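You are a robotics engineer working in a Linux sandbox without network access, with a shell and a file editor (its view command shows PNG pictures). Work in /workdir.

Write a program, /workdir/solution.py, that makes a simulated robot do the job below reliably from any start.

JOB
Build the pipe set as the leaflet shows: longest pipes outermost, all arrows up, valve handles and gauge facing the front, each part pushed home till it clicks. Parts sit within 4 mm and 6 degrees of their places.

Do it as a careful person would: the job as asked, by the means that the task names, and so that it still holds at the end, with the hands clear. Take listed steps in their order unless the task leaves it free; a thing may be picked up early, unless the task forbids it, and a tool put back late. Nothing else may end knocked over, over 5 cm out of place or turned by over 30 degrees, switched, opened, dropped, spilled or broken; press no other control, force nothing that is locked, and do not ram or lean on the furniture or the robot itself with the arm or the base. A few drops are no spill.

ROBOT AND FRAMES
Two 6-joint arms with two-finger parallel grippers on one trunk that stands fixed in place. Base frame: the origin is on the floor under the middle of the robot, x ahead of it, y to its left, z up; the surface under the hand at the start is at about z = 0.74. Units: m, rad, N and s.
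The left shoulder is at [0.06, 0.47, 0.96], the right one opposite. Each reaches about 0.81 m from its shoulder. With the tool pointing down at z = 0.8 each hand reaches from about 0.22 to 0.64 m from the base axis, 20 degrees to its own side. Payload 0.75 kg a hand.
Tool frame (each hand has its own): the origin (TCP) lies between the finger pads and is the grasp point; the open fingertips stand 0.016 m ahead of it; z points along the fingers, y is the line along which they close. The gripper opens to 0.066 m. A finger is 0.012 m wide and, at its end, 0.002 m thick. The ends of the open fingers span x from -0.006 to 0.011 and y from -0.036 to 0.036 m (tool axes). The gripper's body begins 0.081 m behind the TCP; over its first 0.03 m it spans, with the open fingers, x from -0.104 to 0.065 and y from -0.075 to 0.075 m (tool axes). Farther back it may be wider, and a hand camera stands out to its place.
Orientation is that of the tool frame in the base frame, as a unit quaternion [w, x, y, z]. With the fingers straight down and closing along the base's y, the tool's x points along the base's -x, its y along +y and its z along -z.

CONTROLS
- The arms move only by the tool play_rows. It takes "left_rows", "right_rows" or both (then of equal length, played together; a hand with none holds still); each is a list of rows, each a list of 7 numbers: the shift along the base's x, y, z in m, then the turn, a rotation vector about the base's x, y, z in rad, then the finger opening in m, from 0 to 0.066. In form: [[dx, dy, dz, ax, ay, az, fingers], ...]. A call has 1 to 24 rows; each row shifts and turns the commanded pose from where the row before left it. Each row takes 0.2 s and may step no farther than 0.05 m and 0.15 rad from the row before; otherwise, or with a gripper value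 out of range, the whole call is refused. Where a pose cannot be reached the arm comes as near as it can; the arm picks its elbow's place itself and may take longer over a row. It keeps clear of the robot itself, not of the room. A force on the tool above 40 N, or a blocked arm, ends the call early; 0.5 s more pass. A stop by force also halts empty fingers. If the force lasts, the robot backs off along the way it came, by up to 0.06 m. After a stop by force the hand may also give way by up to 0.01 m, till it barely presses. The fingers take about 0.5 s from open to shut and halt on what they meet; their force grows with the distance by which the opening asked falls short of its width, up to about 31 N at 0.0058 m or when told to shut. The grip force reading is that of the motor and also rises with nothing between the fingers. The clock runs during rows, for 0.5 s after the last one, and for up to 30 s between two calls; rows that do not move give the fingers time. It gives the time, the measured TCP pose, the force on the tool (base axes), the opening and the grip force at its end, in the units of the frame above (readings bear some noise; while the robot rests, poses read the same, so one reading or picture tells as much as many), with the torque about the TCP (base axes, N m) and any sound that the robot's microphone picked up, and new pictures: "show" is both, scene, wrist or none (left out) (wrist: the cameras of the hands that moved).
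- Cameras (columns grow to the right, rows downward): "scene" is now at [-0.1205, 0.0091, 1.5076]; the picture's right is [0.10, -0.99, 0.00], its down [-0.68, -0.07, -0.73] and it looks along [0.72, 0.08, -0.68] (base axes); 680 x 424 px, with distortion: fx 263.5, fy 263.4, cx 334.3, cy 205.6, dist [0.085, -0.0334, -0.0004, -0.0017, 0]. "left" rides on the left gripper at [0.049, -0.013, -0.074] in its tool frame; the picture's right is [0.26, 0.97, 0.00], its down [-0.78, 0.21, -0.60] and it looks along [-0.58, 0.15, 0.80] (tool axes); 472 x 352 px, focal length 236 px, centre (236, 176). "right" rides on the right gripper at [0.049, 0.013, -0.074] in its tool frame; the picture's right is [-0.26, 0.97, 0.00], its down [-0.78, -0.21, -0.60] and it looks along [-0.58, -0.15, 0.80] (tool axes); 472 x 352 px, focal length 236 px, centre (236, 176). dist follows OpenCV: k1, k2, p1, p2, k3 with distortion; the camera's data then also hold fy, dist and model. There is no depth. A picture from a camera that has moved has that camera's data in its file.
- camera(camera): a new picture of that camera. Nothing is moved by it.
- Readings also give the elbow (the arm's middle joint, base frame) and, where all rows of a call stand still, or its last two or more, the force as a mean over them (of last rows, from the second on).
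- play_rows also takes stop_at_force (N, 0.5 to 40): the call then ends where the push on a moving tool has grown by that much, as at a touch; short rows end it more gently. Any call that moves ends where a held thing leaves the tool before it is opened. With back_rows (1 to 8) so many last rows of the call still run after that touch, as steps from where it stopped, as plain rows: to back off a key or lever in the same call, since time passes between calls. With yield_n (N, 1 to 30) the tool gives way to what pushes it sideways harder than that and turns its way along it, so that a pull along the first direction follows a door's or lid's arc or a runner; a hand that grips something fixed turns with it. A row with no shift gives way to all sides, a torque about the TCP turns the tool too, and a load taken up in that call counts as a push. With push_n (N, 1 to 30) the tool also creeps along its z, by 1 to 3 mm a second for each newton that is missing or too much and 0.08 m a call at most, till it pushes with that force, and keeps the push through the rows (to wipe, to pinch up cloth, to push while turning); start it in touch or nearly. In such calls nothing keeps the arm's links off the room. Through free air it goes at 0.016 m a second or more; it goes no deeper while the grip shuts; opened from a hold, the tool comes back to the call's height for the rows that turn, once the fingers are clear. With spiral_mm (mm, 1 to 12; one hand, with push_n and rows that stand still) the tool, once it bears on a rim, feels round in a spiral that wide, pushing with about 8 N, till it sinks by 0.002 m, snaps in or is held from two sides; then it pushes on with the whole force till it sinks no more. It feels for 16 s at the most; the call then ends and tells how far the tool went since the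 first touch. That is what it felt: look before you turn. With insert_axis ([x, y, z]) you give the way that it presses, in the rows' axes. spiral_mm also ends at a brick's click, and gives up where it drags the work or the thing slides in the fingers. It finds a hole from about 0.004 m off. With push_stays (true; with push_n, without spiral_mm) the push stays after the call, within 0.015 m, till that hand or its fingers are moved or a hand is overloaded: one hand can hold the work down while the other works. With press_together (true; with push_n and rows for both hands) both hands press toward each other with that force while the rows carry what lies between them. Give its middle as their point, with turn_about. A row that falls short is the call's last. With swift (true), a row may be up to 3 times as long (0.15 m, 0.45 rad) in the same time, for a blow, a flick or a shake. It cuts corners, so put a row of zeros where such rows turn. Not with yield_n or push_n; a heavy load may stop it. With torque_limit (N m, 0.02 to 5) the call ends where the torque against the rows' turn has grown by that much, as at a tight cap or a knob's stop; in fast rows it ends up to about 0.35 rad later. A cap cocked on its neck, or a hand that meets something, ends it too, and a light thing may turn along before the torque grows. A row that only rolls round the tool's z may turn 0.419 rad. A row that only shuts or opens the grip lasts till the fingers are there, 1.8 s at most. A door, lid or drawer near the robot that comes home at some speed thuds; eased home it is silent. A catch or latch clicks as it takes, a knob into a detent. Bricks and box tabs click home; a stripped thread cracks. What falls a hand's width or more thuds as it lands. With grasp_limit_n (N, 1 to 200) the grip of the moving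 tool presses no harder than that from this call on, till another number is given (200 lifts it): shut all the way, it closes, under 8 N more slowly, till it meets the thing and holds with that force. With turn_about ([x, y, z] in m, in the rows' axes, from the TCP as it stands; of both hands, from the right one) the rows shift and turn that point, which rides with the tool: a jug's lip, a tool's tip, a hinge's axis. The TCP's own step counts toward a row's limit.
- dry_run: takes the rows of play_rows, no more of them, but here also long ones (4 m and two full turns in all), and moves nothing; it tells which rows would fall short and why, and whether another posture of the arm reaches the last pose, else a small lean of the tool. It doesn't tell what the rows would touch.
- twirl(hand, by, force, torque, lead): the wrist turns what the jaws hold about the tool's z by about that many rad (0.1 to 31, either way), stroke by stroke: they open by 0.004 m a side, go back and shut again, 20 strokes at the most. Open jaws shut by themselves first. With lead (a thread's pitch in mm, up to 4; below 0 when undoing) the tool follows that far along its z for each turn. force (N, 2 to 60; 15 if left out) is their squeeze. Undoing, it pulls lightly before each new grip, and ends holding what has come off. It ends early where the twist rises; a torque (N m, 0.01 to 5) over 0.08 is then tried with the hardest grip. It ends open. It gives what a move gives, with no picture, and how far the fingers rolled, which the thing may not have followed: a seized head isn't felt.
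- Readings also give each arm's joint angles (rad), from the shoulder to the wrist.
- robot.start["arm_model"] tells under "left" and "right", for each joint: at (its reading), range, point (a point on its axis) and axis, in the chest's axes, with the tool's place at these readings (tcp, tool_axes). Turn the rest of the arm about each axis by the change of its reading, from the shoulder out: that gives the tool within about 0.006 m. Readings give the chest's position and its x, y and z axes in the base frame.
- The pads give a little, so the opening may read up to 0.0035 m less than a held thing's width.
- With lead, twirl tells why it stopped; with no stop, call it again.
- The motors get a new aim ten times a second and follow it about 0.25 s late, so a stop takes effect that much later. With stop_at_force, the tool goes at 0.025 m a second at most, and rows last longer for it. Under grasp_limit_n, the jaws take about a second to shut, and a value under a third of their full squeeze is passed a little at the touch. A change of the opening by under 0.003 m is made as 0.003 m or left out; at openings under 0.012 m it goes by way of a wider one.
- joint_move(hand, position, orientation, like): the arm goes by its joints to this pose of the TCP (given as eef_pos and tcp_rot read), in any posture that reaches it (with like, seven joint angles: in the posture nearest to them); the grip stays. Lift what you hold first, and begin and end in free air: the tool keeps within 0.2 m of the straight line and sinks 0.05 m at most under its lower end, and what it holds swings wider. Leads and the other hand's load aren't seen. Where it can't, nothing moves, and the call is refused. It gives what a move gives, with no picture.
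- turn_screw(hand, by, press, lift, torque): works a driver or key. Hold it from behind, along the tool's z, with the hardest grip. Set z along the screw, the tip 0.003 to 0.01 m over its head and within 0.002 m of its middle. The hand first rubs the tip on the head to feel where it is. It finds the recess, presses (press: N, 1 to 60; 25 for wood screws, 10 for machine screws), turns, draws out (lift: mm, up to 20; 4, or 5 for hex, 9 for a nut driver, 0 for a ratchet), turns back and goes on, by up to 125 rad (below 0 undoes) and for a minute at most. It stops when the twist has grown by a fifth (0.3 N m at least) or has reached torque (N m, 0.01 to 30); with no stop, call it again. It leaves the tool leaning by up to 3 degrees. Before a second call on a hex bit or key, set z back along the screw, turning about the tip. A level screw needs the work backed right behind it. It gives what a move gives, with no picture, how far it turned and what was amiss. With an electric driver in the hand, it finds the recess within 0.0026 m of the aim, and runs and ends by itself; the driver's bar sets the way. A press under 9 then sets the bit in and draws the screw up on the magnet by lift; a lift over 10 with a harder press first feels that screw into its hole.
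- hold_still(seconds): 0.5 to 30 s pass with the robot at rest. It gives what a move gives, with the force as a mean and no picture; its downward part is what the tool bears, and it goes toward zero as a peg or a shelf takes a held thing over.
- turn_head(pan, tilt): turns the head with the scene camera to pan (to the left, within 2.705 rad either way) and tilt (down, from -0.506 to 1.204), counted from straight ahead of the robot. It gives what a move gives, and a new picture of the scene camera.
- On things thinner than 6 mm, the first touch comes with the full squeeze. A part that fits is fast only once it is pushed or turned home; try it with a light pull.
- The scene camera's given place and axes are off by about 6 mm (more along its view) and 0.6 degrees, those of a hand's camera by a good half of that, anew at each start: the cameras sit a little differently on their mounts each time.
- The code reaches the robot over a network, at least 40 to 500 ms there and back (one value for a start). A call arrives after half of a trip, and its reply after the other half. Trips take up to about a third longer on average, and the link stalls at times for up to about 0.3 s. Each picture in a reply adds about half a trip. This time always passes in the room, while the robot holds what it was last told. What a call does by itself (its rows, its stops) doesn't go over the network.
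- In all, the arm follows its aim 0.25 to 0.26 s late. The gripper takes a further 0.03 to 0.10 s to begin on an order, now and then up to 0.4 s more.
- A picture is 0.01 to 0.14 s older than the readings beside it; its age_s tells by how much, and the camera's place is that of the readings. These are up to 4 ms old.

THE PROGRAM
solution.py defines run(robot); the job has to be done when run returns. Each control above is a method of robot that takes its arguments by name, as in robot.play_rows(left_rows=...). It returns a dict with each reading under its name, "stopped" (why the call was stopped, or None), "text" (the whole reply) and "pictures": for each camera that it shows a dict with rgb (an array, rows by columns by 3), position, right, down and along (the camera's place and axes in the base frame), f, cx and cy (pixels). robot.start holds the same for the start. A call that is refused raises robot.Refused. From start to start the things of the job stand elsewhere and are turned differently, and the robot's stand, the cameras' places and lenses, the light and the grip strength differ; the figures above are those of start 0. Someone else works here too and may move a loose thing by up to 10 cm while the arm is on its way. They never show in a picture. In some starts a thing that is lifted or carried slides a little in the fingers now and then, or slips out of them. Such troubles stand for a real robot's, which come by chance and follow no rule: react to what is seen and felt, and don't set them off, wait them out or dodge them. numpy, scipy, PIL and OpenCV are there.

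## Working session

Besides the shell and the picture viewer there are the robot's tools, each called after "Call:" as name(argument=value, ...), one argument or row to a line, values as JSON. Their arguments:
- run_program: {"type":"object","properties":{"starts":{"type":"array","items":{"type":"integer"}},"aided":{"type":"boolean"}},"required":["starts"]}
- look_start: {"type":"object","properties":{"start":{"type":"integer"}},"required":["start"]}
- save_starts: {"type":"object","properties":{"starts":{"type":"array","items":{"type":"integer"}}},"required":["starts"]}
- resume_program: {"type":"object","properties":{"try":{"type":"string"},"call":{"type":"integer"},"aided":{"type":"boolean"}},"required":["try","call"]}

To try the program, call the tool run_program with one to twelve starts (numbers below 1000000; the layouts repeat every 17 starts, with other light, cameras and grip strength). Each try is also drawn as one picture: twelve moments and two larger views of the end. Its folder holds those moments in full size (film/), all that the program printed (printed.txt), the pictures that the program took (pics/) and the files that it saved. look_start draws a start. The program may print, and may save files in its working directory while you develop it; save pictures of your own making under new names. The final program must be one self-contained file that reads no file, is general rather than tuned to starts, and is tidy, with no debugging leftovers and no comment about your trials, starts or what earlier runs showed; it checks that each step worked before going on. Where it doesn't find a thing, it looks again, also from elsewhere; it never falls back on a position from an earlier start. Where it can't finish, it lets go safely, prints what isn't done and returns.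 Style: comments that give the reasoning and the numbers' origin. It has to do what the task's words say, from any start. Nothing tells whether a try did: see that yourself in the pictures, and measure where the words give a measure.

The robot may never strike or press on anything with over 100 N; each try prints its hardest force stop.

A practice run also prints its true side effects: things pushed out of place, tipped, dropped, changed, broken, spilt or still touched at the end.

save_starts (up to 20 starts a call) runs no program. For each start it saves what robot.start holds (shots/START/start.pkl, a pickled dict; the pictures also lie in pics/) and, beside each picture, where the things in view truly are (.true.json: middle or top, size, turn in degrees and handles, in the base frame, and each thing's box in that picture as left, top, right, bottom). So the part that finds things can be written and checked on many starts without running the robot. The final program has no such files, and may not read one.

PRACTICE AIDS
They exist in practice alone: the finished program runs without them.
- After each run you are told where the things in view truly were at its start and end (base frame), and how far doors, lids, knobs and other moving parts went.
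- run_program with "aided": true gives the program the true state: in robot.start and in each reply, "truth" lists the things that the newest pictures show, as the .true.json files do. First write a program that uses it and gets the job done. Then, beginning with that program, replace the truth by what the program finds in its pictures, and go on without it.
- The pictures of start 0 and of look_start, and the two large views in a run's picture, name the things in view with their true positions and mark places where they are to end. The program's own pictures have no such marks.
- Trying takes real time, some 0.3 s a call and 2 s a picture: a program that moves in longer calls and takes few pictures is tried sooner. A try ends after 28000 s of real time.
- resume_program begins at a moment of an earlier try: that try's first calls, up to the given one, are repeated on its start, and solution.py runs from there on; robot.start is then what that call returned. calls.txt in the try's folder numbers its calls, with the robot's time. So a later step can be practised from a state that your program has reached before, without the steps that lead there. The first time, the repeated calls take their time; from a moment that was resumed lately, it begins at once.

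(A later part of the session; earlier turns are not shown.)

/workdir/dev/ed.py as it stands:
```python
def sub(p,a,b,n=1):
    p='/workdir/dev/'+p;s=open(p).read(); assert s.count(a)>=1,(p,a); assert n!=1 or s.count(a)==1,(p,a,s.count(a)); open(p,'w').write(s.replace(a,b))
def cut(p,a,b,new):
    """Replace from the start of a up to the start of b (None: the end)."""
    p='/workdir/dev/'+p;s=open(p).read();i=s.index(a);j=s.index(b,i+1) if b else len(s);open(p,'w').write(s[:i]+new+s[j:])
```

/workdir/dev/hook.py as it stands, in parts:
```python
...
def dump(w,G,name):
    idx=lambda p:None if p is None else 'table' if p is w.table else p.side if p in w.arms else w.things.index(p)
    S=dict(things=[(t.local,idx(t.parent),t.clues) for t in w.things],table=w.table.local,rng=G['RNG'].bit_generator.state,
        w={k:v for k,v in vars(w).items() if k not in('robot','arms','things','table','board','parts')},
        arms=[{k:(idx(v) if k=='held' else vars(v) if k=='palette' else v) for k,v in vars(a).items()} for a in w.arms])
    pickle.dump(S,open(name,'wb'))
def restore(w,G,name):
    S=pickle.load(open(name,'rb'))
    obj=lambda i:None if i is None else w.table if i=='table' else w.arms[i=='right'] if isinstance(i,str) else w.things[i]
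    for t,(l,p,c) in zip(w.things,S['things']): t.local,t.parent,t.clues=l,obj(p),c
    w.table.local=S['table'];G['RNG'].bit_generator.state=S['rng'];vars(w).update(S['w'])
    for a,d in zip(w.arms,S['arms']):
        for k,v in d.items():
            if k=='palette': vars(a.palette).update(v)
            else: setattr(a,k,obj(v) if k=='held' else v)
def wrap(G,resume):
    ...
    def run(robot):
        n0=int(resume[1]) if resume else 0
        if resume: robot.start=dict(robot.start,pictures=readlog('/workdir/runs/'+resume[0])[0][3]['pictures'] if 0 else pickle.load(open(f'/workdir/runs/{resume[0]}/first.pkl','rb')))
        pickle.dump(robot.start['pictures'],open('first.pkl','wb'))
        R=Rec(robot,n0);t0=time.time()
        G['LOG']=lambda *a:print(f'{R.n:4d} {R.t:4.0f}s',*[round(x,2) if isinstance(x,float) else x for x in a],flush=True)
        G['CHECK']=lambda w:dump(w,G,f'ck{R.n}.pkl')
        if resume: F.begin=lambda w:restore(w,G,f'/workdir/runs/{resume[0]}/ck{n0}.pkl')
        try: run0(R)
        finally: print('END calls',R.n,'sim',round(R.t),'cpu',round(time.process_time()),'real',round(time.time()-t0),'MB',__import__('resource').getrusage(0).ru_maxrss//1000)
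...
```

Call:
run_program(
  starts=[0,1,3,4,5,8,13,14],
  aided=true,
)

```text
start 0: the program ran to its end; ended at 1502 s after 530 calls; force stops 0; side effects: none; picture: runs/018_start0/film.png
truly, at the start (base frame, m): riser board middle [0.509, 0.032, 0.777], turned -94.0 degrees; red taped copper pipe middle [0.473, 0.438, 0.792], turned -109.0 degrees; blue taped copper pipe middle [0.441, 0.343, 0.786], turned -109.0 degrees; long copper pipe middle [0.55, 0.465, 0.804], turned -109.0 degrees; long plastic pipe middle [0.534, 0.417, 0.804], turned -109.0 degrees; red collet cover middle [0.368, 0.263, 0.747], turned 143.0 degrees; red collet cover middle [0.368, -0.039, 0.747], turned -54.0 degrees; blue collet cover middle [0.348, 0.456, 0.747], turned 124.0 degrees; blue collet cover middle [0.316, -0.276, 0.747], turned 38.0 degrees; red service valve middle [0.51, -0.298, 0.79], turned -82.0 degrees; blue service valve middle [0.53, -0.432, 0.79], turned -82.0 degrees; check valve middle [0.523, -0.385, 0.767], turned 76.0 degrees; push-on gauge middle [0.619, -0.429, 0.803], turned -82.0 degrees; red taped plastic pipe middle [0.518, 0.37, 0.786], turned -109.0 degrees; blue taped plastic pipe middle [0.489, 0.485, 0.792], turned -109.0 degrees; grey blanking plug middle [0.379, 0.029, 0.749], turned 173.0 degrees
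truly, at the end (base frame, m): riser board middle [0.508, 0.033, 0.777], turned -94.0 degrees; red taped copper pipe middle [0.516, 0.077, 0.835], turned 145.0 degrees; long copper pipe middle [0.521, 0.167, 0.847], turned -57.0 degrees; long plastic pipe middle [0.504, -0.103, 0.847], turned 121.0 degrees; red collet cover middle [0.521, 0.167, 0.817], turned 110.0 degrees; red collet cover middle [0.516, 0.077, 0.817], turned -41.0 degrees; blue collet cover middle [0.51, -0.013, 0.817], turned 42.0 degrees; blue collet cover middle [0.504, -0.103, 0.817], turned -171.0 degrees; red service valve middle [0.511, 0.077, 0.893], turned -95.0 degrees; blue service valve middle [0.505, -0.012, 0.881], turned -94.0 degrees; check valve middle [0.521, 0.167, 0.92], turned 172.0 degrees; push-on gauge middle [0.504, -0.103, 0.93], turned -91.0 degrees; red taped plastic pipe middle [0.516, 0.077, 0.945], turned 178.0 degrees; blue taped plastic pipe middle [0.51, -0.013, 0.939], turned -64.0 degrees; grey blanking plug middle [0.521, 0.167, 0.958], turned 95.0 degrees; test link middle [0.512, 0.032, 0.986], turned -94.0 degrees
0.8 -1.3] [-0.   1.3  0.2] [55.  6. 50. 33. -2. 50. 13.] [105. 155.]
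 506 1429s TEST LINK  seat left 0.23 pitch 46 at [-27.2  -0.7  41.3] q [-0.5  0.7  0.9 -0.7  1.2  1.2]
 509 1452s     watch 0.9
 511 1458s     in hand [1.1 0.6 0.6] [-0.5  1.1 -0.8] [ 46.  -5.  38.  18. -15.  40.  24.] [ 91. 139.]
 511 1458s     measure (array([-0.5, -0.6, -0.5,  0.3, -0.8,  0.7]), np.float64(0.51)) (array([-0. ,  0.4,  0.5,  0.1, -0.1,  0. ]), np.float64(0.41)) (array([-0.8,  0.7,  0.4,  0.1,  0.1, -0.3]), np.float64(0.31))
 511 1458s       support board [258. 434.] 0.58
 511 1458s     in hand [-0.  -0.1 -0. ] [ 0.1 -0.   0.1] [ 77.  53.  73.  55. -30.  68.  42.] [214. 405.]
 511 1458s     miss [-3.1  5.7 40.   1.1  0.4  1.1]
 513 1463s     measure (array([ 0.1, -0.2, -0. ,  0.3,  0.1,  0. ]), np.float64(0.55)) (array([-0. ,  0.3,  0.4,  0. , -0.1,  0. ]), np.float64(0.44)) (array([-0.1,  0.2,  0.1, -0. ,  0.1, -0.1]), np.float64(0.31))
 513 1463s       support board [246. 391.] 0.61
 513 1463s     miss [-0.3  3.6 28.6  0.2  0.3  0.8]
 515 1467s     measure (array([ 0. , -0.1,  0. ,  0.1,  0. ,  0.1]), np.float64(0.54)) (array([-0. ,  0.2,  0.2,  0. , -0.1,  0. ]), np.float64(0.44)) (array([-0.4, -0.1, -0.2,  0. ,  0.1,  0. ]), np.float64(0.28))
 515 1467s       support board [235. 389.] 0.59
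 515 1467s     miss [-0.1  2.6 29.2  0.3  0.1  0.5]
 517 1472s     measure (array([ 0. , -0. ,  0.1,  0.1,  0. , -0. ]), np.float64(0.55)) (array([-0. ,  0.1,  0. ,  0. , -0. ,  0. ]), np.float64(0.4)) (array([-0.5,  0.6, -0. ,  0.1,  0.1, -0.3]), np.float64(0.27))
 517 1472s       support board [237. 401.] 0.57
 517 1472s     miss [-0.2  1.9 31.2  0.2 -0.   0.5]
 519 1476s     measure (array([ 0.1,  0. , -0.1, -0.1,  0.1, -0.1]), np.float64(0.52)) (array([-0.1,  0.1, -0. ,  0.1, -0. ,  0. ]), np.float64(0.39)) (array([-0.7, -0.3,  0.1,  0. ,  0. , -0. ]), np.float64(0.27))
 519 1476s       support board [246. 417.] 0.57
 519 1476s     miss [-0.6  2.3 33.4  0.1 -0.   0.6]
 520 1479s     down 18 [-0.1  0.2 18.3  0.3 -0.3  0.1] [10.7 -6.  -0.6]
 521 1481s     down 5 [ 0.2  0.5  7.   0.1 -0.2  0. ] [-0.2 -0.1  4.1]
 522 1483s     down 0 [ 0.4  1.   1.6  0.2 -0.3  0.2] [ 2.4 -0.5  4.2]
 523 1484s     push 12 [ 0.9 -0.4  0.6  0.3 -0.  -0.3] [-5.5  3.2 15.4]
 524 1486s       heard snap
 524 1486s     push 17 [-0.1 -0.2 -0.4  0.3  0.3 -0.2] [-1.6  0.6 23.6]
 524 1486s     end ['snap']
 528 1492s     check [ 0.1 -1.5 -1.  -0.1  0.2 -0.8] 0.59
END calls 530 sim 1502 cpu 170 real 1695 MB 208

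start 1: the program ran to its end; ended at 518 s after 184 calls; force stops 0; side effects: none; picture: runs/018_start1/film.png
truly, at the start (base frame, m): riser board middle [0.397, 0.035, 0.777], turned -91.0 degrees; red taped copper pipe middle [0.23, 0.384, 0.792], turned -88.0 degrees; blue taped copper pipe middle [0.233, 0.284, 0.786], turned -88.0 degrees; long copper pipe middle [0.293, 0.436, 0.804], turned -88.0 degrees; long plastic pipe middle [0.294, 0.386, 0.804], turned -88.0 degrees; red collet cover middle [0.293, 0.15, 0.747], turned -35.0 degrees; red collet cover middle [0.523, -0.175, 0.747], turned 43.0 degrees; blue collet cover middle [0.385, 0.367, 0.747], turned 31.0 degrees; blue collet cover middle [0.278, 0.001, 0.747], turned 64.0 degrees; red service valve middle [0.274, -0.243, 0.759], turned 66.0 degrees; blue service valve middle [0.216, -0.456, 0.759], turned -145.0 degrees; check valve middle [0.257, -0.352, 0.793], turned -96.0 degrees; push-on gauge middle [0.332, -0.439, 0.803], turned -96.0 degrees; red taped plastic pipe middle [0.296, 0.336, 0.786], turned -88.0 degrees; blue taped plastic pipe middle [0.229, 0.434, 0.792], turned -88.0 degrees; grey blanking plug middle [0.366, 0.292, 0.749], turned 76.0 degrees
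truly, at the end (base frame, m): riser board middle [0.396, 0.035, 0.777], turned -91.0 degrees; red taped copper pipe middle [0.402, 0.08, 0.835], turned 83.0 degrees; blue taped copper pipe middle [0.401, -0.01, 0.829], turned 21.0 degrees; long copper pipe middle [0.404, 0.17, 0.847], turned -109.0 degrees; long plastic pipe middle [0.399, -0.1, 0.847], turned -46.0 degrees; red collet cover middle [0.293, 0.15, 0.747], turned -35.0 degrees; red collet cover middle [0.402, 0.08, 0.817], turned 81.0 degrees; blue collet cover middle [0.426, 0.311, 0.747], turned 34.0 degrees; blue collet cover middle [0.278, 0.001, 0.747], turned 64.0 degrees; red service valve middle [0.274, -0.243, 0.759], turned 66.0 degrees; blue service valve middle [0.216, -0.456, 0.759], turned -145.0 degrees; check valve middle [0.257, -0.352, 0.793], turned -96.0 degrees; push-on gauge middle [0.332, -0.439, 0.803], turned -96.0 degrees; red taped plastic pipe middle [0.294, 0.336, 0.786], turned -88.0 degrees; blue taped plastic pipe middle [0.227, 0.434, 0.792], turned -88.0 degrees; grey blanking plug middle [0.366, 0.292, 0.749], turned 76.0 degrees
  #D
    ~~~~~^^^^^^
  File "/workdir/dev/hook.py", line 43, in <lambda>
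    G['CHECK']=lambda w:dump(w,G,f'ck{R.n}.pkl')
                        ~~~~^^^^^^^^^^^^^^^^^^^^
  File "/workdir/dev/hook.py", line 25, in dump
    pickle.dump(S,open(name,'wb'))
    ~~~~~~~~~~~^^^^^^^^^^^^^^^^^^^
_pickle.PicklingError: Can't pickle <class '<run_path>.Part'>: import of module '<run_path>' failed

 182  511s GAVE UP blue taped plastic pipe Can't pickle <class '<run_path>.Part'>: import of module '<run_path>' failed Traceback (most recent call last):
  File "solution.py", line 2271, in build
    fitter.install(part)
    ~~~~~~~~~~~~~~^^^^^^
  File "solution.py", line 2171, in install
    CHECK(self)  #D
    ~~~~~^^^^^^
  File "/workdir/dev/hook.py", line 43, in <lambda>
    G['CHECK']=lambda w:dump(w,G,f'ck{R.n}.pkl')
                        ~~~~^^^^^^^^^^^^^^^^^^^^
  File "/workdir/dev/hook.py", line 25, in dump
    pickle.dump(S,open(name,'wb'))
    ~~~~~~~~~~~^^^^^^^^^^^^^^^^^^^
_pickle.PicklingError: Can't pickle <class '<run_path>.Part'>: import of module '<run_path>' failed

 182  511s GAVE UP blanking plug Can't pickle <class '<run_path>.Part'>: import of module '<run_path>' failed Traceback (most recent call last):
  File "solution.py", line 2271, in build
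    fitter.install(part)
    ~~~~~~~~~~~~~~^^^^^^
  File "solution.py", line 2171, in install
    CHECK(self)  #D
    ~~~~~^^^^^^
  File "/workdir/dev/hook.py", line 43, in <lambda>
    G['CHECK']=lambda w:dump(w,G,f'ck{R.n}.pkl')
                        ~~~~^^^^^^^^^^^^^^^^^^^^
  File "/workdir/dev/hook.py", line 25, in dump
    pickle.dump(S,open(name,'wb'))
    ~~~~~~~~~~~^^^^^^^^^^^^^^^^^^^
_pickle.PicklingError: Can't pickle <class '<run_path>.Part'>: import of module '<run_path>' failed

 182  511s GAVE UP test link Can't pickle <class '<run_path>.Part'>: import of module '<run_path>' failed Traceback (most recent call last):
  File "solution.py", line 2271, in build
    fitter.install(part)
    ~~~~~~~~~~~~~~^^^^^^
  File "solution.py", line 2171, in install
    CHECK(self)  #D
    ~~~~~^^^^^^
  File "/workdir/dev/hook.py", line 43, in <lambda>
    G['CHECK']=lambda w:dump(w,G,f'ck{R.n}.pkl')
                        ~~~~^^^^^^^^^^^^^^^^^^^^
  File "/workdir/dev/hook.py", line 25, in dump
    pickle.dump(S,open(name,'wb'))
    ~~~~~~~~~~~^^^^^^^^^^^^^^^^^^^
_pickle.PicklingError: Can't pickle <class '<run_path>.Part'>: import of module '<run_path>' failed

END calls 184 sim 518 cpu 102 real 658 MB 314

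start 3: the program ran to its end; ended at 893 s after 382 calls; force stops 1, the hardest at 40 N; side effects: none; picture: runs/018_start3/film.png
truly, at the start (base frame, m): riser board middle [0.495, 0.02, 0.777], turned -90.0 degrees; red taped copper pipe middle [0.404, 0.411, 0.792], turned -61.0 degrees; blue taped copper pipe middle [0.452, 0.323, 0.786], turned -61.0 degrees; long copper pipe middle [0.435, 0.486, 0.804], turned -61.0 degrees; long plastic pipe middle [0.46, 0.442, 0.804], turned -61.0 degrees; red collet cover middle [0.368, 0.069, 0.747], turned -46.0 degrees; red collet cover middle [0.322, -0.154, 0.747], turned -156.0 degrees; blue collet cover middle [0.617, 0.068, 0.747], turned 164.0 degrees; blue collet cover middle [0.365, 0.127, 0.747], turned 34.0 degrees; red service valve middle [0.401, -0.171, 0.754], turned 86.0 degrees; blue service valve middle [0.364, -0.455, 0.759], turned -113.0 degrees; check valve middle [0.365, -0.337, 0.793], turned -79.0 degrees; push-on gauge middle [0.462, -0.398, 0.803], turned -79.0 degrees; red taped plastic pipe middle [0.484, 0.398, 0.786], turned -61.0 degrees; blue taped plastic pipe middle [0.379, 0.455, 0.792], turned -61.0 degrees; grey blanking plug middle [0.413, 0.191, 0.749], turned -68.0 degrees
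truly, at the end (base frame, m): riser board middle [0.494, 0.02, 0.777], turned -90.0 degrees; red taped copper pipe middle [0.499, 0.065, 0.835], turned 145.0 degrees; blue taped copper pipe middle [0.499, -0.025, 0.829], turned 178.0 degrees; long copper pipe middle [0.499, 0.155, 0.847], turned -23.0 degrees; long plastic pipe middle [0.499, -0.115, 0.847], turned -47.0 degrees; red collet cover middle [0.499, 0.155, 0.817], turned -32.0 degrees; red collet cover middle [0.499, 0.065, 0.817], turned -62.0 degrees; blue collet cover middle [0.499, -0.115, 0.817], turned 117.0 degrees; blue collet cover middle [0.499, -0.025, 0.817], turned 114.0 degrees; red service valve middle [0.402, -0.174, 0.754], turned 87.0 degrees; blue service valve middle [0.364, -0.455, 0.759], turned -113.0 degrees; check valve middle [0.365, -0.337, 0.793], turned -79.0 degrees; push-on gauge middle [0.462, -0.398, 0.803], turned -79.0 degrees; red taped plastic pipe middle [0.482, 0.398, 0.786], turned -61.0 degrees; blue taped plastic pipe middle [0.378, 0.455, 0.792], turned -61.0 degrees; grey blanking plug middle [0.413, 0.191, 0.749], turned -68.0 degrees
 #D
    ~~~~~^^^^^^
  File "/workdir/dev/hook.py", line 43, in <lambda>
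    G['CHECK']=lambda w:dump(w,G,f'ck{R.n}.pkl')
                        ~~~~^^^^^^^^^^^^^^^^^^^^
  File "/workdir/dev/hook.py", line 25, in dump
    pickle.dump(S,open(name,'wb'))
    ~~~~~~~~~~~^^^^^^^^^^^^^^^^^^^
_pickle.PicklingError: Can't pickle <class '<run_path>.Part'>: import of module '<run_path>' failed

 381  888s GAVE UP blue taped plastic pipe Can't pickle <class '<run_path>.Part'>: import of module '<run_path>' failed Traceback (most recent call last):
  File "solution.py", line 2271, in build
    fitter.install(part)
    ~~~~~~~~~~~~~~^^^^^^
  File "solution.py", line 2171, in install
    CHECK(self)  #D
    ~~~~~^^^^^^
  File "/workdir/dev/hook.py", line 43, in <lambda>
    G['CHECK']=lambda w:dump(w,G,f'ck{R.n}.pkl')
                        ~~~~^^^^^^^^^^^^^^^^^^^^
  File "/workdir/dev/hook.py", line 25, in dump
    pickle.dump(S,open(name,'wb'))
    ~~~~~~~~~~~^^^^^^^^^^^^^^^^^^^
_pickle.PicklingError: Can't pickle <class '<run_path>.Part'>: import of module '<run_path>' failed

 381  888s GAVE UP blanking plug Can't pickle <class '<run_path>.Part'>: import of module '<run_path>' failed Traceback (most recent call last):
  File "solution.py", line 2271, in build
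    fitter.install(part)
    ~~~~~~~~~~~~~~^^^^^^
  File "solution.py", line 2171, in install
    CHECK(self)  #D
    ~~~~~^^^^^^
  File "/workdir/dev/hook.py", line 43, in <lambda>
    G['CHECK']=lambda w:dump(w,G,f'ck{R.n}.pkl')
                        ~~~~^^^^^^^^^^^^^^^^^^^^
  File "/workdir/dev/hook.py", line 25, in dump
    pickle.dump(S,open(name,'wb'))
    ~~~~~~~~~~~^^^^^^^^^^^^^^^^^^^
_pickle.PicklingError: Can't pickle <class '<run_path>.Part'>: import of module '<run_path>' failed

 381  888s GAVE UP test link Can't pickle <class '<run_path>.Part'>: import of module '<run_path>' failed Traceback (most recent call last):
  File "solution.py", line 2271, in build
    fitter.install(part)
    ~~~~~~~~~~~~~~^^^^^^
  File "solution.py", line 2171, in install
    CHECK(self)  #D
    ~~~~~^^^^^^
  File "/workdir/dev/hook.py", line 43, in <lambda>
    G['CHECK']=lambda w:dump(w,G,f'ck{R.n}.pkl')
                        ~~~~^^^^^^^^^^^^^^^^^^^^
  File "/workdir/dev/hook.py", line 25, in dump
    pickle.dump(S,open(name,'wb'))
    ~~~~~~~~~~~^^^^^^^^^^^^^^^^^^^
_pickle.PicklingError: Can't pickle <class '<run_path>.Part'>: import of module '<run_path>' failed

END calls 382 sim 893 cpu 122 real 1005 MB 207

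start 4: the program ran to its end; ended at 442 s after 175 calls; force stops 0; side effects: none; picture: runs/018_start4/film.png
truly, at the start (base frame, m): riser board middle [0.555, 0.0, 0.777], turned 93.0 degrees; red taped copper pipe middle [0.348, 0.237, 0.792], turned -70.0 degrees; blue taped copper pipe middle [0.383, 0.143, 0.786], turned -70.0 degrees; long copper pipe middle [0.391, 0.306, 0.804], turned -70.0 degrees; long plastic pipe middle [0.408, 0.259, 0.804], turned -70.0 degrees; red collet cover middle [0.334, 0.025, 0.747], turned -102.0 degrees; red collet cover middle [0.297, -0.311, 0.747], turned -11.0 degrees; blue collet cover middle [0.366, -0.073, 0.747], turned -20.0 degrees; blue collet cover middle [0.29, -0.055, 0.747], turned 91.0 degrees; red service valve middle [0.403, -0.224, 0.754], turned 84.0 degrees; blue service valve middle [0.389, -0.413, 0.79], turned -91.0 degrees; check valve middle [0.377, -0.358, 0.765], turned 83.0 degrees; push-on gauge middle [0.478, -0.425, 0.803], turned -91.0 degrees; red taped plastic pipe middle [0.426, 0.212, 0.786], turned -70.0 degrees; blue taped plastic pipe middle [0.331, 0.284, 0.792], turned -70.0 degrees; grey blanking plug middle [0.459, 0.451, 0.749], turned 19.0 degrees
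truly, at the end (base frame, m): riser board middle [0.554, 0.002, 0.777], turned 93.0 degrees; red taped copper pipe middle [0.551, -0.043, 0.835], turned -174.0 degrees; blue taped copper pipe middle [0.547, 0.047, 0.829], turned -115.0 degrees; long copper pipe middle [0.555, -0.133, 0.847], turned -161.0 degrees; long plastic pipe middle [0.542, 0.137, 0.847], turned -29.0 degrees; red collet cover middle [0.334, 0.025, 0.747], turned -102.0 degrees; red collet cover middle [0.326, -0.252, 0.747], turned -4.0 degrees; blue collet cover middle [0.366, -0.073, 0.747], turned -20.0 degrees; blue collet cover middle [0.29, -0.055, 0.747], turned 91.0 degrees; red service valve middle [0.403, -0.224, 0.754], turned 84.0 degrees; blue service valve middle [0.389, -0.413, 0.79], turned -91.0 degrees; check valve middle [0.377, -0.358, 0.765], turned 83.0 degrees; push-on gauge middle [0.478, -0.425, 0.803], turned -91.0 degrees; red taped plastic pipe middle [0.425, 0.212, 0.786], turned -70.0 degrees; blue taped plastic pipe middle [0.331, 0.284, 0.792], turned -70.0 degrees; grey blanking plug middle [0.459, 0.451, 0.749], turned 19.0 degrees
)  #D
    ~~~~~^^^^^^
  File "/workdir/dev/hook.py", line 43, in <lambda>
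    G['CHECK']=lambda w:dump(w,G,f'ck{R.n}.pkl')
                        ~~~~^^^^^^^^^^^^^^^^^^^^
  File "/workdir/dev/hook.py", line 25, in dump
    pickle.dump(S,open(name,'wb'))
    ~~~~~~~~~~~^^^^^^^^^^^^^^^^^^^
_pickle.PicklingError: Can't pickle <class '<run_path>.Part'>: import of module '<run_path>' failed

 174  438s GAVE UP blue taped plastic pipe Can't pickle <class '<run_path>.Part'>: import of module '<run_path>' failed Traceback (most recent call last):
  File "solution.py", line 2271, in build
    fitter.install(part)
    ~~~~~~~~~~~~~~^^^^^^
  File "solution.py", line 2171, in install
    CHECK(self)  #D
    ~~~~~^^^^^^
  File "/workdir/dev/hook.py", line 43, in <lambda>
    G['CHECK']=lambda w:dump(w,G,f'ck{R.n}.pkl')
                        ~~~~^^^^^^^^^^^^^^^^^^^^
  File "/workdir/dev/hook.py", line 25, in dump
    pickle.dump(S,open(name,'wb'))
    ~~~~~~~~~~~^^^^^^^^^^^^^^^^^^^
_pickle.PicklingError: Can't pickle <class '<run_path>.Part'>: import of module '<run_path>' failed

 174  438s GAVE UP blanking plug Can't pickle <class '<run_path>.Part'>: import of module '<run_path>' failed Traceback (most recent call last):
  File "solution.py", line 2271, in build
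    fitter.install(part)
    ~~~~~~~~~~~~~~^^^^^^
  File "solution.py", line 2171, in install
    CHECK(self)  #D
    ~~~~~^^^^^^
  File "/workdir/dev/hook.py", line 43, in <lambda>
    G['CHECK']=lambda w:dump(w,G,f'ck{R.n}.pkl')
                        ~~~~^^^^^^^^^^^^^^^^^^^^
  File "/workdir/dev/hook.py", line 25, in dump
    pickle.dump(S,open(name,'wb'))
    ~~~~~~~~~~~^^^^^^^^^^^^^^^^^^^
_pickle.PicklingError: Can't pickle <class '<run_path>.Part'>: import of module '<run_path>' failed

 174  438s GAVE UP test link Can't pickle <class '<run_path>.Part'>: import of module '<run_path>' failed Traceback (most recent call last):
  File "solution.py", line 2271, in build
    fitter.install(part)
    ~~~~~~~~~~~~~~^^^^^^
  File "solution.py", line 2171, in install
    CHECK(self)  #D
    ~~~~~^^^^^^
  File "/workdir/dev/hook.py", line 43, in <lambda>
    G['CHECK']=lambda w:dump(w,G,f'ck{R.n}.pkl')
                        ~~~~^^^^^^^^^^^^^^^^^^^^
  File "/workdir/dev/hook.py", line 25, in dump
    pickle.dump(S,open(name,'wb'))
    ~~~~~~~~~~~^^^^^^^^^^^^^^^^^^^
_pickle.PicklingError: Can't pickle <class '<run_path>.Part'>: import of module '<run_path>' failed

END calls 175 sim 442 cpu 73 real 606 MB 217

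start 5: the program ran to its end; ended at 877 s after 362 calls; force stops 0; side effects: none; picture: runs/018_start5/film.png
truly, at the start (base frame, m): riser board middle [0.526, -0.019, 0.777], turned -83.0 degrees; red taped copper pipe middle [0.506, 0.389, 0.792], turned -112.0 degrees; blue taped copper pipe middle [0.469, 0.297, 0.786], turned -112.0 degrees; long copper pipe middle [0.584, 0.412, 0.804], turned -112.0 degrees; long plastic pipe middle [0.566, 0.365, 0.804], turned -112.0 degrees; red collet cover middle [0.396, -0.084, 0.747], turned 157.0 degrees; red collet cover middle [0.323, -0.263, 0.747], turned 65.0 degrees; blue collet cover middle [0.326, -0.106, 0.747], turned 7.0 degrees; blue collet cover middle [0.275, -0.065, 0.747], turned -136.0 degrees; red service valve middle [0.418, -0.286, 0.759], turned 163.0 degrees; blue service valve middle [0.417, -0.439, 0.79], turned -102.0 degrees; check valve middle [0.436, -0.374, 0.793], turned -102.0 degrees; push-on gauge middle [0.502, -0.468, 0.803], turned -102.0 degrees; red taped plastic pipe middle [0.547, 0.319, 0.786], turned -112.0 degrees; blue taped plastic pipe middle [0.525, 0.436, 0.792], turned -112.0 degrees; grey blanking plug middle [0.307, 0.05, 0.749], turned 3.0 degrees
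truly, at the end (base frame, m): riser board middle [0.524, -0.02, 0.777], turned -83.0 degrees; red taped copper pipe middle [0.524, 0.026, 0.835], turned -179.0 degrees; blue taped copper pipe middle [0.534, -0.064, 0.829], turned 146.0 degrees; long copper pipe middle [0.513, 0.115, 0.847], turned -73.0 degrees; long plastic pipe middle [0.545, -0.153, 0.847], turned 16.0 degrees; red collet cover middle [0.513, 0.115, 0.817], turned 165.0 degrees; red collet cover middle [0.524, 0.026, 0.817], turned 168.0 degrees; blue collet cover middle [0.545, -0.153, 0.817], turned -33.0 degrees; blue collet cover middle [0.534, -0.064, 0.817], turned 110.0 degrees; red service valve middle [0.519, 0.025, 0.893], turned -84.0 degrees; blue service valve middle [0.53, -0.064, 0.881], turned -83.0 degrees; check valve middle [0.436, -0.375, 0.793], turned -102.0 degrees; push-on gauge middle [0.503, -0.47, 0.803], turned -102.0 degrees; red taped plastic pipe middle [0.547, 0.319, 0.786], turned -112.0 degrees; blue taped plastic pipe middle [0.525, 0.436, 0.792], turned -112.0 degrees; grey blanking plug middle [0.307, 0.053, 0.749], turned 77.0 degrees
 #D
    ~~~~~^^^^^^
  File "/workdir/dev/hook.py", line 43, in <lambda>
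    G['CHECK']=lambda w:dump(w,G,f'ck{R.n}.pkl')
                        ~~~~^^^^^^^^^^^^^^^^^^^^
  File "/workdir/dev/hook.py", line 25, in dump
    pickle.dump(S,open(name,'wb'))
    ~~~~~~~~~~~^^^^^^^^^^^^^^^^^^^
_pickle.PicklingError: Can't pickle <class '<run_path>.Part'>: import of module '<run_path>' failed

 360  870s GAVE UP blue taped plastic pipe Can't pickle <class '<run_path>.Part'>: import of module '<run_path>' failed Traceback (most recent call last):
  File "solution.py", line 2271, in build
    fitter.install(part)
    ~~~~~~~~~~~~~~^^^^^^
  File "solution.py", line 2171, in install
    CHECK(self)  #D
    ~~~~~^^^^^^
  File "/workdir/dev/hook.py", line 43, in <lambda>
    G['CHECK']=lambda w:dump(w,G,f'ck{R.n}.pkl')
                        ~~~~^^^^^^^^^^^^^^^^^^^^
  File "/workdir/dev/hook.py", line 25, in dump
    pickle.dump(S,open(name,'wb'))
    ~~~~~~~~~~~^^^^^^^^^^^^^^^^^^^
_pickle.PicklingError: Can't pickle <class '<run_path>.Part'>: import of module '<run_path>' failed

 360  870s GAVE UP blanking plug Can't pickle <class '<run_path>.Part'>: import of module '<run_path>' failed Traceback (most recent call last):
  File "solution.py", line 2271, in build
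    fitter.install(part)
    ~~~~~~~~~~~~~~^^^^^^
  File "solution.py", line 2171, in install
    CHECK(self)  #D
    ~~~~~^^^^^^
  File "/workdir/dev/hook.py", line 43, in <lambda>
    G['CHECK']=lambda w:dump(w,G,f'ck{R.n}.pkl')
                        ~~~~^^^^^^^^^^^^^^^^^^^^
  File "/workdir/dev/hook.py", line 25, in dump
    pickle.dump(S,open(name,'wb'))
    ~~~~~~~~~~~^^^^^^^^^^^^^^^^^^^
_pickle.PicklingError: Can't pickle <class '<run_path>.Part'>: import of module '<run_path>' failed

 360  870s GAVE UP test link Can't pickle <class '<run_path>.Part'>: import of module '<run_path>' failed Traceback (most recent call last):
  File "solution.py", line 2271, in build
    fitter.install(part)
    ~~~~~~~~~~~~~~^^^^^^
  File "solution.py", line 2171, in install
    CHECK(self)  #D
    ~~~~~^^^^^^
  File "/workdir/dev/hook.py", line 43, in <lambda>
    G['CHECK']=lambda w:dump(w,G,f'ck{R.n}.pkl')
                        ~~~~^^^^^^^^^^^^^^^^^^^^
  File "/workdir/dev/hook.py", line 25, in dump
    pickle.dump(S,open(name,'wb'))
    ~~~~~~~~~~~^^^^^^^^^^^^^^^^^^^
_pickle.PicklingError: Can't pickle <class '<run_path>.Part'>: import of module '<run_path>' failed

END calls 362 sim 877 cpu 110 real 1002 MB 210

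start 8: the program crashed; ended at 174 s after 55 calls; force stops 0; side effects: set hot valve is still touched; picture: runs/018_start8/film.png
truly, at the start (base frame, m): riser board middle [0.495, 0.02, 0.777], turned -90.0 degrees; red taped copper pipe middle [0.388, 0.386, 0.792], turned -78.0 degrees; blue taped copper pipe middle [0.409, 0.289, 0.786], turned -78.0 degrees; long copper pipe middle [0.44, 0.449, 0.804], turned -78.0 degrees; long plastic pipe middle [0.451, 0.4, 0.804], turned -78.0 degrees; red collet cover middle [0.579, 0.038, 0.747], turned 50.0 degrees; red collet cover middle [0.314, -0.155, 0.747], turned -19.0 degrees; blue collet cover middle [0.32, 0.201, 0.747], turned 116.0 degrees; blue collet cover middle [0.261, -0.037, 0.747], turned -12.0 degrees; red service valve middle [0.399, -0.176, 0.754], turned 84.0 degrees; blue service valve middle [0.456, -0.414, 0.79], turned -115.0 degrees; check valve middle [0.489, -0.354, 0.793], turned -115.0 degrees; push-on gauge middle [0.533, -0.46, 0.803], turned -115.0 degrees; red taped plastic pipe middle [0.461, 0.351, 0.786], turned -78.0 degrees; blue taped plastic pipe middle [0.378, 0.435, 0.792], turned -78.0 degrees; grey blanking plug middle [0.346, -0.02, 0.749], turned -114.0 degrees
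truly, at the end (base frame, m): riser board middle [0.486, 0.026, 0.777], turned -88.0 degrees; red taped copper pipe middle [0.388, 0.386, 0.792], turned -78.0 degrees; blue taped copper pipe middle [0.409, 0.289, 0.786], turned -78.0 degrees; long copper pipe middle [0.44, 0.449, 0.804], turned -78.0 degrees; long plastic pipe middle [0.451, 0.4, 0.804], turned -78.0 degrees; red collet cover middle [0.579, 0.038, 0.747], turned 50.0 degrees; red collet cover middle [0.314, -0.155, 0.747], turned -19.0 degrees; blue collet cover middle [0.32, 0.201, 0.747], turned 116.0 degrees; blue collet cover middle [0.261, -0.037, 0.747], turned -12.0 degrees; red service valve middle [0.397, -0.181, 0.754], turned 81.0 degrees; blue service valve middle [0.456, -0.414, 0.79], turned -115.0 degrees; check valve middle [0.489, -0.354, 0.793], turned -115.0 degrees; push-on gauge middle [0.533, -0.46, 0.803], turned -115.0 degrees; red taped plastic pipe middle [0.461, 0.351, 0.786], turned -78.0 degrees; blue taped plastic pipe middle [0.378, 0.435, 0.792], turned -78.0 degrees; grey blanking plug middle [0.346, -0.02, 0.749], turned -114.0 degrees
ound gauge [21.  6.] 
  25   58s       way round check valve [29.3  6.6] 
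  25   58s       way round blue taped copper pipe [10.1  3.8] 
  25   58s       way round red taped plastic pipe [11.5  5. ] 
  25   58s   board ['collet cover on the long copper pipe'] 0.63 [3.4 3.7 3.7 3.8] [-8.   8.4  0.  -0.   0.   3.8] 0.63 []
  25   58s BOARD slide left 0.74
  29  101s       support board [592. 749.] 0.78
  29  101s     grasp [-0.2  0.3  0. ] [-0.   0.  -0.1]
  31  106s       at [ 0.5 -0.5  0.4 -0.1  0.1  0. ] [-11.9   9.2   3. ]
  32  107s       width 29.4 29.6 31.8
  33  109s     slid [-0.4  2.2  0.2  0.3  0.6  0.4] [ 9.3 -5.7 -5.7]
  43  130s     search 0 3 []
  43  130s       found []
  43  130s   board ['collet cover on the long copper pipe'] 0.63 [3.5 3.6 3.6 3.6] [-17.  -19.   -0.    0.   -0.   -0.2] 0.6 ['red service valve']
  50  162s       support red service valve [284. 434.] 0.64
  50  162s       way round red service valve -918.44 FLIPPED
  50  162s     inspect 2 [-0.3  0.1 -0.8] [ -18.9 -173.9   41.6]
  50  162s RED SERVICE VALVE ASIDE pick right 2.28 pitch -15 at [ 6.5  1.7 59.8] q [0.6 0.8 1.4 0.2 1.1 0.6]
  52  168s       support red service valve [141. 203.] 0.66
  52  168s     grasp [ 0.3 -0.1 -0.6] [ 0.  -1.6 -0.2]
  54  172s       at [-0.5  0.2  0.8  0.2  0.3  0.1] [0.9 1.4 4. ]
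  55  174s       width 37.2 29.6 31.1
  55  174s TROUBLE the fingers missed it
END calls 55 sim 174 cpu 48 real 328 MB 211
Traceback (most recent call last):
  File "/workdir/dev/hook.py", line 45, in run
    try: run0(R)
         ~~~~^^^
  File "solution.py", line 2283, in run
    build(fitter)
    ~~~~~^^^^^^^^
  File "solution.py", line 2267, in build
    fitter.make_room()
    ~~~~~~~~~~~~~~~~^^
  File "solution.py", line 2145, in make_room
    self.install(part, aside=True)
    ~~~~~~~~~~~~^^^^^^^^^^^^^^^^^^
  File "solution.py", line 2171, in install
    CHECK(self)  #D
    ~~~~~^^^^^^
  File "/workdir/dev/hook.py", line 43, in <lambda>
    G['CHECK']=lambda w:dump(w,G,f'ck{R.n}.pkl')
                        ~~~~^^^^^^^^^^^^^^^^^^^^
  File "/workdir/dev/hook.py", line 25, in dump
    pickle.dump(S,open(name,'wb'))
    ~~~~~~~~~~~^^^^^^^^^^^^^^^^^^^
_pickle.PicklingError: Can't pickle <class '<run_path>.Part'>: import of module '<run_path>' failed

start 13: the program crashed; ended at 351 s after 108 calls; force stops 0; side effects: set hot pipe is still touched; picture: runs/018_start13/film.png
truly, at the start (base frame, m): riser board middle [0.618, -0.071, 0.777], turned -159.0 degrees; red taped copper pipe middle [0.422, 0.274, 0.792], turned -77.0 degrees; blue taped copper pipe middle [0.443, 0.177, 0.786], turned -77.0 degrees; long copper pipe middle [0.473, 0.337, 0.804], turned -77.0 degrees; long plastic pipe middle [0.484, 0.288, 0.804], turned -77.0 degrees; red collet cover middle [0.308, 0.305, 0.747], turned -105.0 degrees; red collet cover middle [0.309, -0.116, 0.747], turned -39.0 degrees; blue collet cover middle [0.595, 0.121, 0.747], turned -114.0 degrees; blue collet cover middle [0.444, 0.087, 0.747], turned 79.0 degrees; red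 service valve middle [0.521, -0.303, 0.79], turned -105.0 degrees; blue service valve middle [0.485, -0.434, 0.79], turned -105.0 degrees; check valve middle [0.507, -0.37, 0.793], turned -105.0 degrees; push-on gauge middle [0.568, -0.467, 0.803], turned -105.0 degrees; red taped plastic pipe middle [0.495, 0.239, 0.786], turned -77.0 degrees; blue taped plastic pipe middle [0.411, 0.323, 0.792], turned -77.0 degrees; grey blanking plug middle [0.281, 0.002, 0.749], turned -178.0 degrees
truly, at the end (base frame, m): riser board middle [0.486, -0.158, 0.777], turned -159.0 degrees; red taped copper pipe middle [0.272, 0.017, 0.917], turned 152.0 degrees; blue taped copper pipe middle [0.443, 0.177, 0.786], turned -77.0 degrees; long copper pipe middle [0.474, 0.337, 0.804], turned -76.0 degrees; long plastic pipe middle [0.484, 0.288, 0.804], turned -77.0 degrees; red collet cover middle [0.308, 0.305, 0.747], turned -105.0 degrees; red collet cover middle [0.309, -0.116, 0.747], turned -39.0 degrees; blue collet cover middle [0.444, 0.087, 0.747], turned 79.0 degrees; blue service valve middle [0.485, -0.434, 0.79], turned -105.0 degrees; check valve middle [0.507, -0.37, 0.793], turned -105.0 degrees; push-on gauge middle [0.568, -0.467, 0.803], turned -105.0 degrees; red taped plastic pipe middle [0.495, 0.24, 0.786], turned -77.0 degrees; blue taped plastic pipe middle [0.411, 0.323, 0.792], turned -77.0 degrees; grey blanking plug middle [0.281, 0.002, 0.749], turned -178.0 degrees; test link middle [0.633, -0.304, 0.757], turned 132.0 degrees; pipe stand middle [0.458, 0.257, 0.753], turned -77.0 degrees
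5. 158.]
 108  351s       support red taped copper pipe [ 38. 163.] 0.22
 108  351s TROUBLE the red taped copper pipe is not where it was
 108  351s GAVE UP red taped copper pipe Can't pickle <class '<run_path>.Part'>: import of module '<run_path>' failed Traceback (most recent call last):
  File "solution.py", line 2271, in build
    fitter.install(part)
    ~~~~~~~~~~~~~~^^^^^^
  File "solution.py", line 2171, in install
    CHECK(self)  #D
    ~~~~~^^^^^^
  File "/workdir/dev/hook.py", line 43, in <lambda>
    G['CHECK']=lambda w:dump(w,G,f'ck{R.n}.pkl')
                        ~~~~^^^^^^^^^^^^^^^^^^^^
  File "/workdir/dev/hook.py", line 25, in dump
    pickle.dump(S,open(name,'wb'))
    ~~~~~~~~~~~^^^^^^^^^^^^^^^^^^^
_pickle.PicklingError: Can't pickle <class '<run_path>.Part'>: import of module '<run_path>' failed

END calls 108 sim 351 cpu 107 real 505 MB 205
Traceback (most recent call last):
  File "solution.py", line 2271, in build
    fitter.install(part)
    ~~~~~~~~~~~~~~^^^^^^
  File "solution.py", line 2171, in install
    CHECK(self)  #D
    ~~~~~^^^^^^
  File "/workdir/dev/hook.py", line 43, in <lambda>
    G['CHECK']=lambda w:dump(w,G,f'ck{R.n}.pkl')
                        ~~~~^^^^^^^^^^^^^^^^^^^^
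  File "/workdir/dev/hook.py", line 25, in dump
    pickle.dump(S,open(name,'wb'))
    ~~~~~~~~~~~^^^^^^^^^^^^^^^^^^^
_pickle.PicklingError: Can't pickle <class '<run_path>.Part'>: import of module '<run_path>' failed

During handling of the above exception, another exception occurred:

Traceback (most recent call last):
  File "/workdir/dev/hook.py", line 45, in run
    try: run0(R)
         ~~~~^^^
  File "solution.py", line 2283, in run
    build(fitter)
    ~~~~~^^^^^^^^
  File "solution.py", line 2276, in build
    fitter.install(part, aside=True)  #D
    ~~~~~~~~~~~~~~^^^^^^^^^^^^^^^^^^
  File "solution.py", line 2171, in install
    CHECK(self)  #D
    ~~~~~^^^^^^
  File "/workdir/dev/hook.py", line 43, in <lambda>
    G['CHECK']=lambda w:dump(w,G,f'ck{R.n}.pkl')
                        ~~~~^^^^^^^^^^^^^^^^^^^^
  File "/workdir/dev/hook.py", line 25, in dump
    pickle.dump(S,open(name,'wb'))
    ~~~~~~~~~~~^^^^^^^^^^^^^^^^^^^
_pickle.PicklingError: Can't pickle <class '<run_path>.Part'>: import of module '<run_path>' failed

start 14: the program ran to its end; ended at 867 s after 341 calls; force stops 0; side effects: none; picture: runs/018_start14/film.png
truly, at the start (base frame, m): riser board middle [0.469, -0.03, 0.777], turned -91.0 degrees; red taped copper pipe middle [0.369, 0.343, 0.792], turned -52.0 degrees; blue taped copper pipe middle [0.431, 0.264, 0.786], turned -52.0 degrees; long copper pipe middle [0.388, 0.422, 0.804], turned -52.0 degrees; long plastic pipe middle [0.419, 0.383, 0.804], turned -52.0 degrees; red collet cover middle [0.339, 0.072, 0.747], turned 59.0 degrees; red collet cover middle [0.35, -0.111, 0.747], turned -50.0 degrees; blue collet cover middle [0.353, -0.252, 0.747], turned 132.0 degrees; blue collet cover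 middle [0.598, -0.173, 0.747], turned -55.0 degrees; red service valve middle [0.307, -0.354, 0.79], turned -75.0 degrees; blue service valve middle [0.374, -0.516, 0.762], turned -35.0 degrees; check valve middle [0.329, -0.418, 0.793], turned -75.0 degrees; push-on gauge middle [0.43, -0.472, 0.803], turned -75.0 degrees; red taped plastic pipe middle [0.45, 0.343, 0.786], turned -52.0 degrees; blue taped plastic pipe middle [0.338, 0.382, 0.792], turned -52.0 degrees; grey blanking plug middle [0.258, 0.385, 0.749], turned 47.0 degrees
truly, at the end (base frame, m): riser board middle [0.466, -0.028, 0.777], turned -91.0 degrees; red taped copper pipe middle [0.472, 0.017, 0.835], turned -132.0 degrees; blue taped copper pipe middle [0.47, -0.073, 0.829], turned -160.0 degrees; long copper pipe middle [0.473, 0.107, 0.847], turned -2.0 degrees; long plastic pipe middle [0.469, -0.163, 0.847], turned -92.0 degrees; red collet cover middle [0.473, 0.107, 0.817], turned -178.0 degrees; red collet cover middle [0.472, 0.017, 0.817], turned -29.0 degrees; blue collet cover middle [0.47, -0.073, 0.817], turned 178.0 degrees; blue collet cover middle [0.469, -0.163, 0.817], turned -153.0 degrees; red service valve middle [0.467, 0.017, 0.893], turned -90.0 degrees; blue service valve middle [0.373, -0.52, 0.762], turned -33.0 degrees; check valve middle [0.329, -0.418, 0.793], turned -75.0 degrees; push-on gauge middle [0.43, -0.472, 0.803], turned -75.0 degrees; red taped plastic pipe middle [0.449, 0.343, 0.786], turned -52.0 degrees; blue taped plastic pipe middle [0.337, 0.382, 0.792], turned -52.0 degrees; grey blanking plug middle [0.258, 0.385, 0.749], turned 47.0 degrees
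  #D
    ~~~~~^^^^^^
  File "/workdir/dev/hook.py", line 43, in <lambda>
    G['CHECK']=lambda w:dump(w,G,f'ck{R.n}.pkl')
                        ~~~~^^^^^^^^^^^^^^^^^^^^
  File "/workdir/dev/hook.py", line 25, in dump
    pickle.dump(S,open(name,'wb'))
    ~~~~~~~~~~~^^^^^^^^^^^^^^^^^^^
_pickle.PicklingError: Can't pickle <class '<run_path>.Part'>: import of module '<run_path>' failed

 340  864s GAVE UP blue taped plastic pipe Can't pickle <class '<run_path>.Part'>: import of module '<run_path>' failed Traceback (most recent call last):
  File "solution.py", line 2271, in build
    fitter.install(part)
    ~~~~~~~~~~~~~~^^^^^^
  File "solution.py", line 2171, in install
    CHECK(self)  #D
    ~~~~~^^^^^^
  File "/workdir/dev/hook.py", line 43, in <lambda>
    G['CHECK']=lambda w:dump(w,G,f'ck{R.n}.pkl')
                        ~~~~^^^^^^^^^^^^^^^^^^^^
  File "/workdir/dev/hook.py", line 25, in dump
    pickle.dump(S,open(name,'wb'))
    ~~~~~~~~~~~^^^^^^^^^^^^^^^^^^^
_pickle.PicklingError: Can't pickle <class '<run_path>.Part'>: import of module '<run_path>' failed

 340  864s GAVE UP blanking plug Can't pickle <class '<run_path>.Part'>: import of module '<run_path>' failed Traceback (most recent call last):
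  File "solution.py", line 2271, in build
    fitter.install(part)
    ~~~~~~~~~~~~~~^^^^^^
  File "solution.py", line 2171, in install
    CHECK(self)  #D
    ~~~~~^^^^^^
  File "/workdir/dev/hook.py", line 43, in <lambda>
    G['CHECK']=lambda w:dump(w,G,f'ck{R.n}.pkl')
                        ~~~~^^^^^^^^^^^^^^^^^^^^
  File "/workdir/dev/hook.py", line 25, in dump
    pickle.dump(S,open(name,'wb'))
    ~~~~~~~~~~~^^^^^^^^^^^^^^^^^^^
_pickle.PicklingError: Can't pickle <class '<run_path>.Part'>: import of module '<run_path>' failed

 340  864s GAVE UP test link Can't pickle <class '<run_path>.Part'>: import of module '<run_path>' failed Traceback (most recent call last):
  File "solution.py", line 2271, in build
    fitter.install(part)
    ~~~~~~~~~~~~~~^^^^^^
  File "solution.py", line 2171, in install
    CHECK(self)  #D
    ~~~~~^^^^^^
  File "/workdir/dev/hook.py", line 43, in <lambda>
    G['CHECK']=lambda w:dump(w,G,f'ck{R.n}.pkl')
                        ~~~~^^^^^^^^^^^^^^^^^^^^
  File "/workdir/dev/hook.py", line 25, in dump
    pickle.dump(S,open(name,'wb'))
    ~~~~~~~~~~~^^^^^^^^^^^^^^^^^^^
_pickle.PicklingError: Can't pickle <class '<run_path>.Part'>: import of module '<run_path>' failed

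END calls 341 sim 867 cpu 121 real 979 MB 232
```

```bash
cd /workdir/dev && python3 - <<'E'
from ed import *
sub('hook.py',"w={k:v for k,v in vars(w).items() if k not in('robot','arms','things','table','board','parts')},","w={k:v for k,v in vars(w).items() if k not in('robot','arms','things','table','board','parts','doubtful')},doubt=[idx(t) for t in w.doubtful],")
sub('hook.py',"vars(w).update(S['w'])","vars(w).update(S['w']);w.doubtful=[obj(i) for i in S.get('doubt',[])]")
sub('hook.py',"G['LOG']=lambda *a:print(f'{R.n:4d} {R.t:4.0f}s',*[round(x,2) if isinstance(x,float) else x for x in a],flush=True)","out=open('log.txt','w');np.set_printoptions(legacy='1.25')\n        G['LOG']=lambda *a:print(f'{R.n:4d} {R.t:4.0f}s',*[round(x,2) if isinstance(x,float) else x for x in a],flush=True,file=out)")
E
cd ../runs; for k in 0 1 3 4 5 13 14; do echo "== $k"; cp 018_start$k/printed.txt 018_start$k/log.txt; grep -E -B3 "TROUBLE|NO CLICK|wiggled" 018_start$k/printed.txt | grep -v "^--" | sed 's/np.float64//g;s/array//g' | cut -c1-190; done
```

```text
== 0
== 1
  80  242s     push 17 [-0.3  0.2  0.1  0.2  0.   0. ] [ 5.6 -7.1 13.8]
  80  242s     end ['snap']
  84  248s     check [ 0.6  1.4 -0.   0.9 -0.5  0. ] 0.58
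  86  255s TROUBLE there is no clear way for the left arm
 171  477s     end ['snap']
 175  483s     check [ 0.4  0.2 -1.5  0.6 -1.  -0. ] 0.78
 182  511s       support collet cover on the blue taped copper pipe [  3. 237.] 0.01
 182  511s TROUBLE the collet cover on the blue taped copper pipe is not where it was
== 3
 194  486s       support collet cover on the red taped copper pipe [56. 92.] 0.54
 194  486s     grasp [ 0.2 -0.3 -2. ] [ 0.5 -1.   0. ]
 199  493s       at [-1.1  0.1 -2.  -0.1  0.3 -0.3] [ -8.7 -14.8  20.1]
 200  494s TROUBLE stopped in row 1 (right hand): the force on the tool passed its limit at 40 N (the readings are from after the stop); the commanded pose is now the measured one
 376  880s     grasp [0.8 0.5 0.3] [3.8 0.1 0.1]
 378  884s       at [-0.2  0.2 -0.2  0.2  0.3 -0.2] [-3.  -3.7  4.7]
 379  885s       width 37.7 29.6 29.4
 379  885s TROUBLE the fingers missed it
== 4
 148  374s       support board [369. 484.] 0.74
 148  374s     miss [-0.2  0.6 30.4  0.4 -0.8  0.2]
 149  376s     down 18 [-3.4 -2.2 26.3 -0.1  0.7  0.2] [ 4.1 -1.8 10.5]
 150  382s     wiggled [-2.4 -0.1 22.1 -0.1  0.3 -0.4] [14.7 -8.  -2.9]
 169  429s     grasp [-1.3  1.6  2.6] [-2.1 -4.3  0.1]
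 171  433s       at [ 0.1 -1.  -0.6  0.1  0.  -0.2] [-3.2 -2.1  4.6]
 172  434s       width 0.0 29.0 23.0
 172  434s TROUBLE the fingers missed it
== 5
  69  186s     measure (([-0.1, -0. ,  0.2, -0.1, -0.3,  0.1]), (0.6)) (([-0.3, -4.6, -0.3, -0.1,  0. ,  0. ]), (0.6))
  69  186s       support board [393. 643.] 0.6
  69  186s     miss [-6.2  1.1 28.8  0.2  0.3  0. ]
  69  186s TROUBLE the left arm cannot reach along that line
 156  395s       support board [458. 646.] 0.7
 156  395s     miss [-0.8  0.2 31.5  0.3  0.1  0.1]
 157  397s     down 18 [-1.7  1.6 25.6  0.4  0.5 -0.1] [-0.6  0.   8.3]
 158  403s     wiggled [-0.3 -0.4 20.6 -0.4 -0.2  0.1] [ 6.1  3.2 -2.1]
 358  862s     inspect 2 [-0.1  0.7  2.6] [0.8 0.  0.1]
 358  862s CHECK VALVE  pick right 2.2 pitch 60 at [-0.8  6.  21.5] q [ 0.7  0.8  1.7 -0.9  1.4  2.6]
 360  870s       support check valve [107. 259.] 0.4
 360  870s TROUBLE the check valve is not where it was
== 13
 102  334s RED TAPED COPPER PIPE  take over right 4.98 pitch -73 at [ 0.  0. 49.] q [0.8 0.5 1.9 1.8 1.  1.1]
 105  343s     in hand [ 0.5 -0.1 -0.5] [-0.   0.5  0. ] [74. 18. 69. 50. 12. 65. 60.] [125. 158.]
 108  351s       support red taped copper pipe [ 38. 163.] 0.22
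 108  351s TROUBLE the red taped copper pipe is not where it was
== 14
 184  489s     miss [ 0.6 -0.1 73.4 -0.8 -0.8  0.4]
 185  491s     down 62 [ 0.2  0.8 62.4  0.2 -0.1  0. ] [1.7 2.7 3.1]
 186  492s     down 50 [-0.8  1.4 62.4  1.2  0.3  0. ] [-2.  -0.6 11. ]
 187  498s     wiggled [-1.9  1.6 58.2 -0.  -0.2 -0.5] [ -8.  -14.9   1.8]
 335  854s     grasp [ 0.9 -0.8 -0.3] [ 0.8 -0.4 -0.2]
 337  858s       at [ 0.1 -0.3  0.7  0.   0.3  0.2] [ 0.6 -1.4  3.1]
 338  860s       width 37.8 29.6 33.0
 338  860s TROUBLE the fingers missed it
```

View /workdir/runs/018_start0/film.png

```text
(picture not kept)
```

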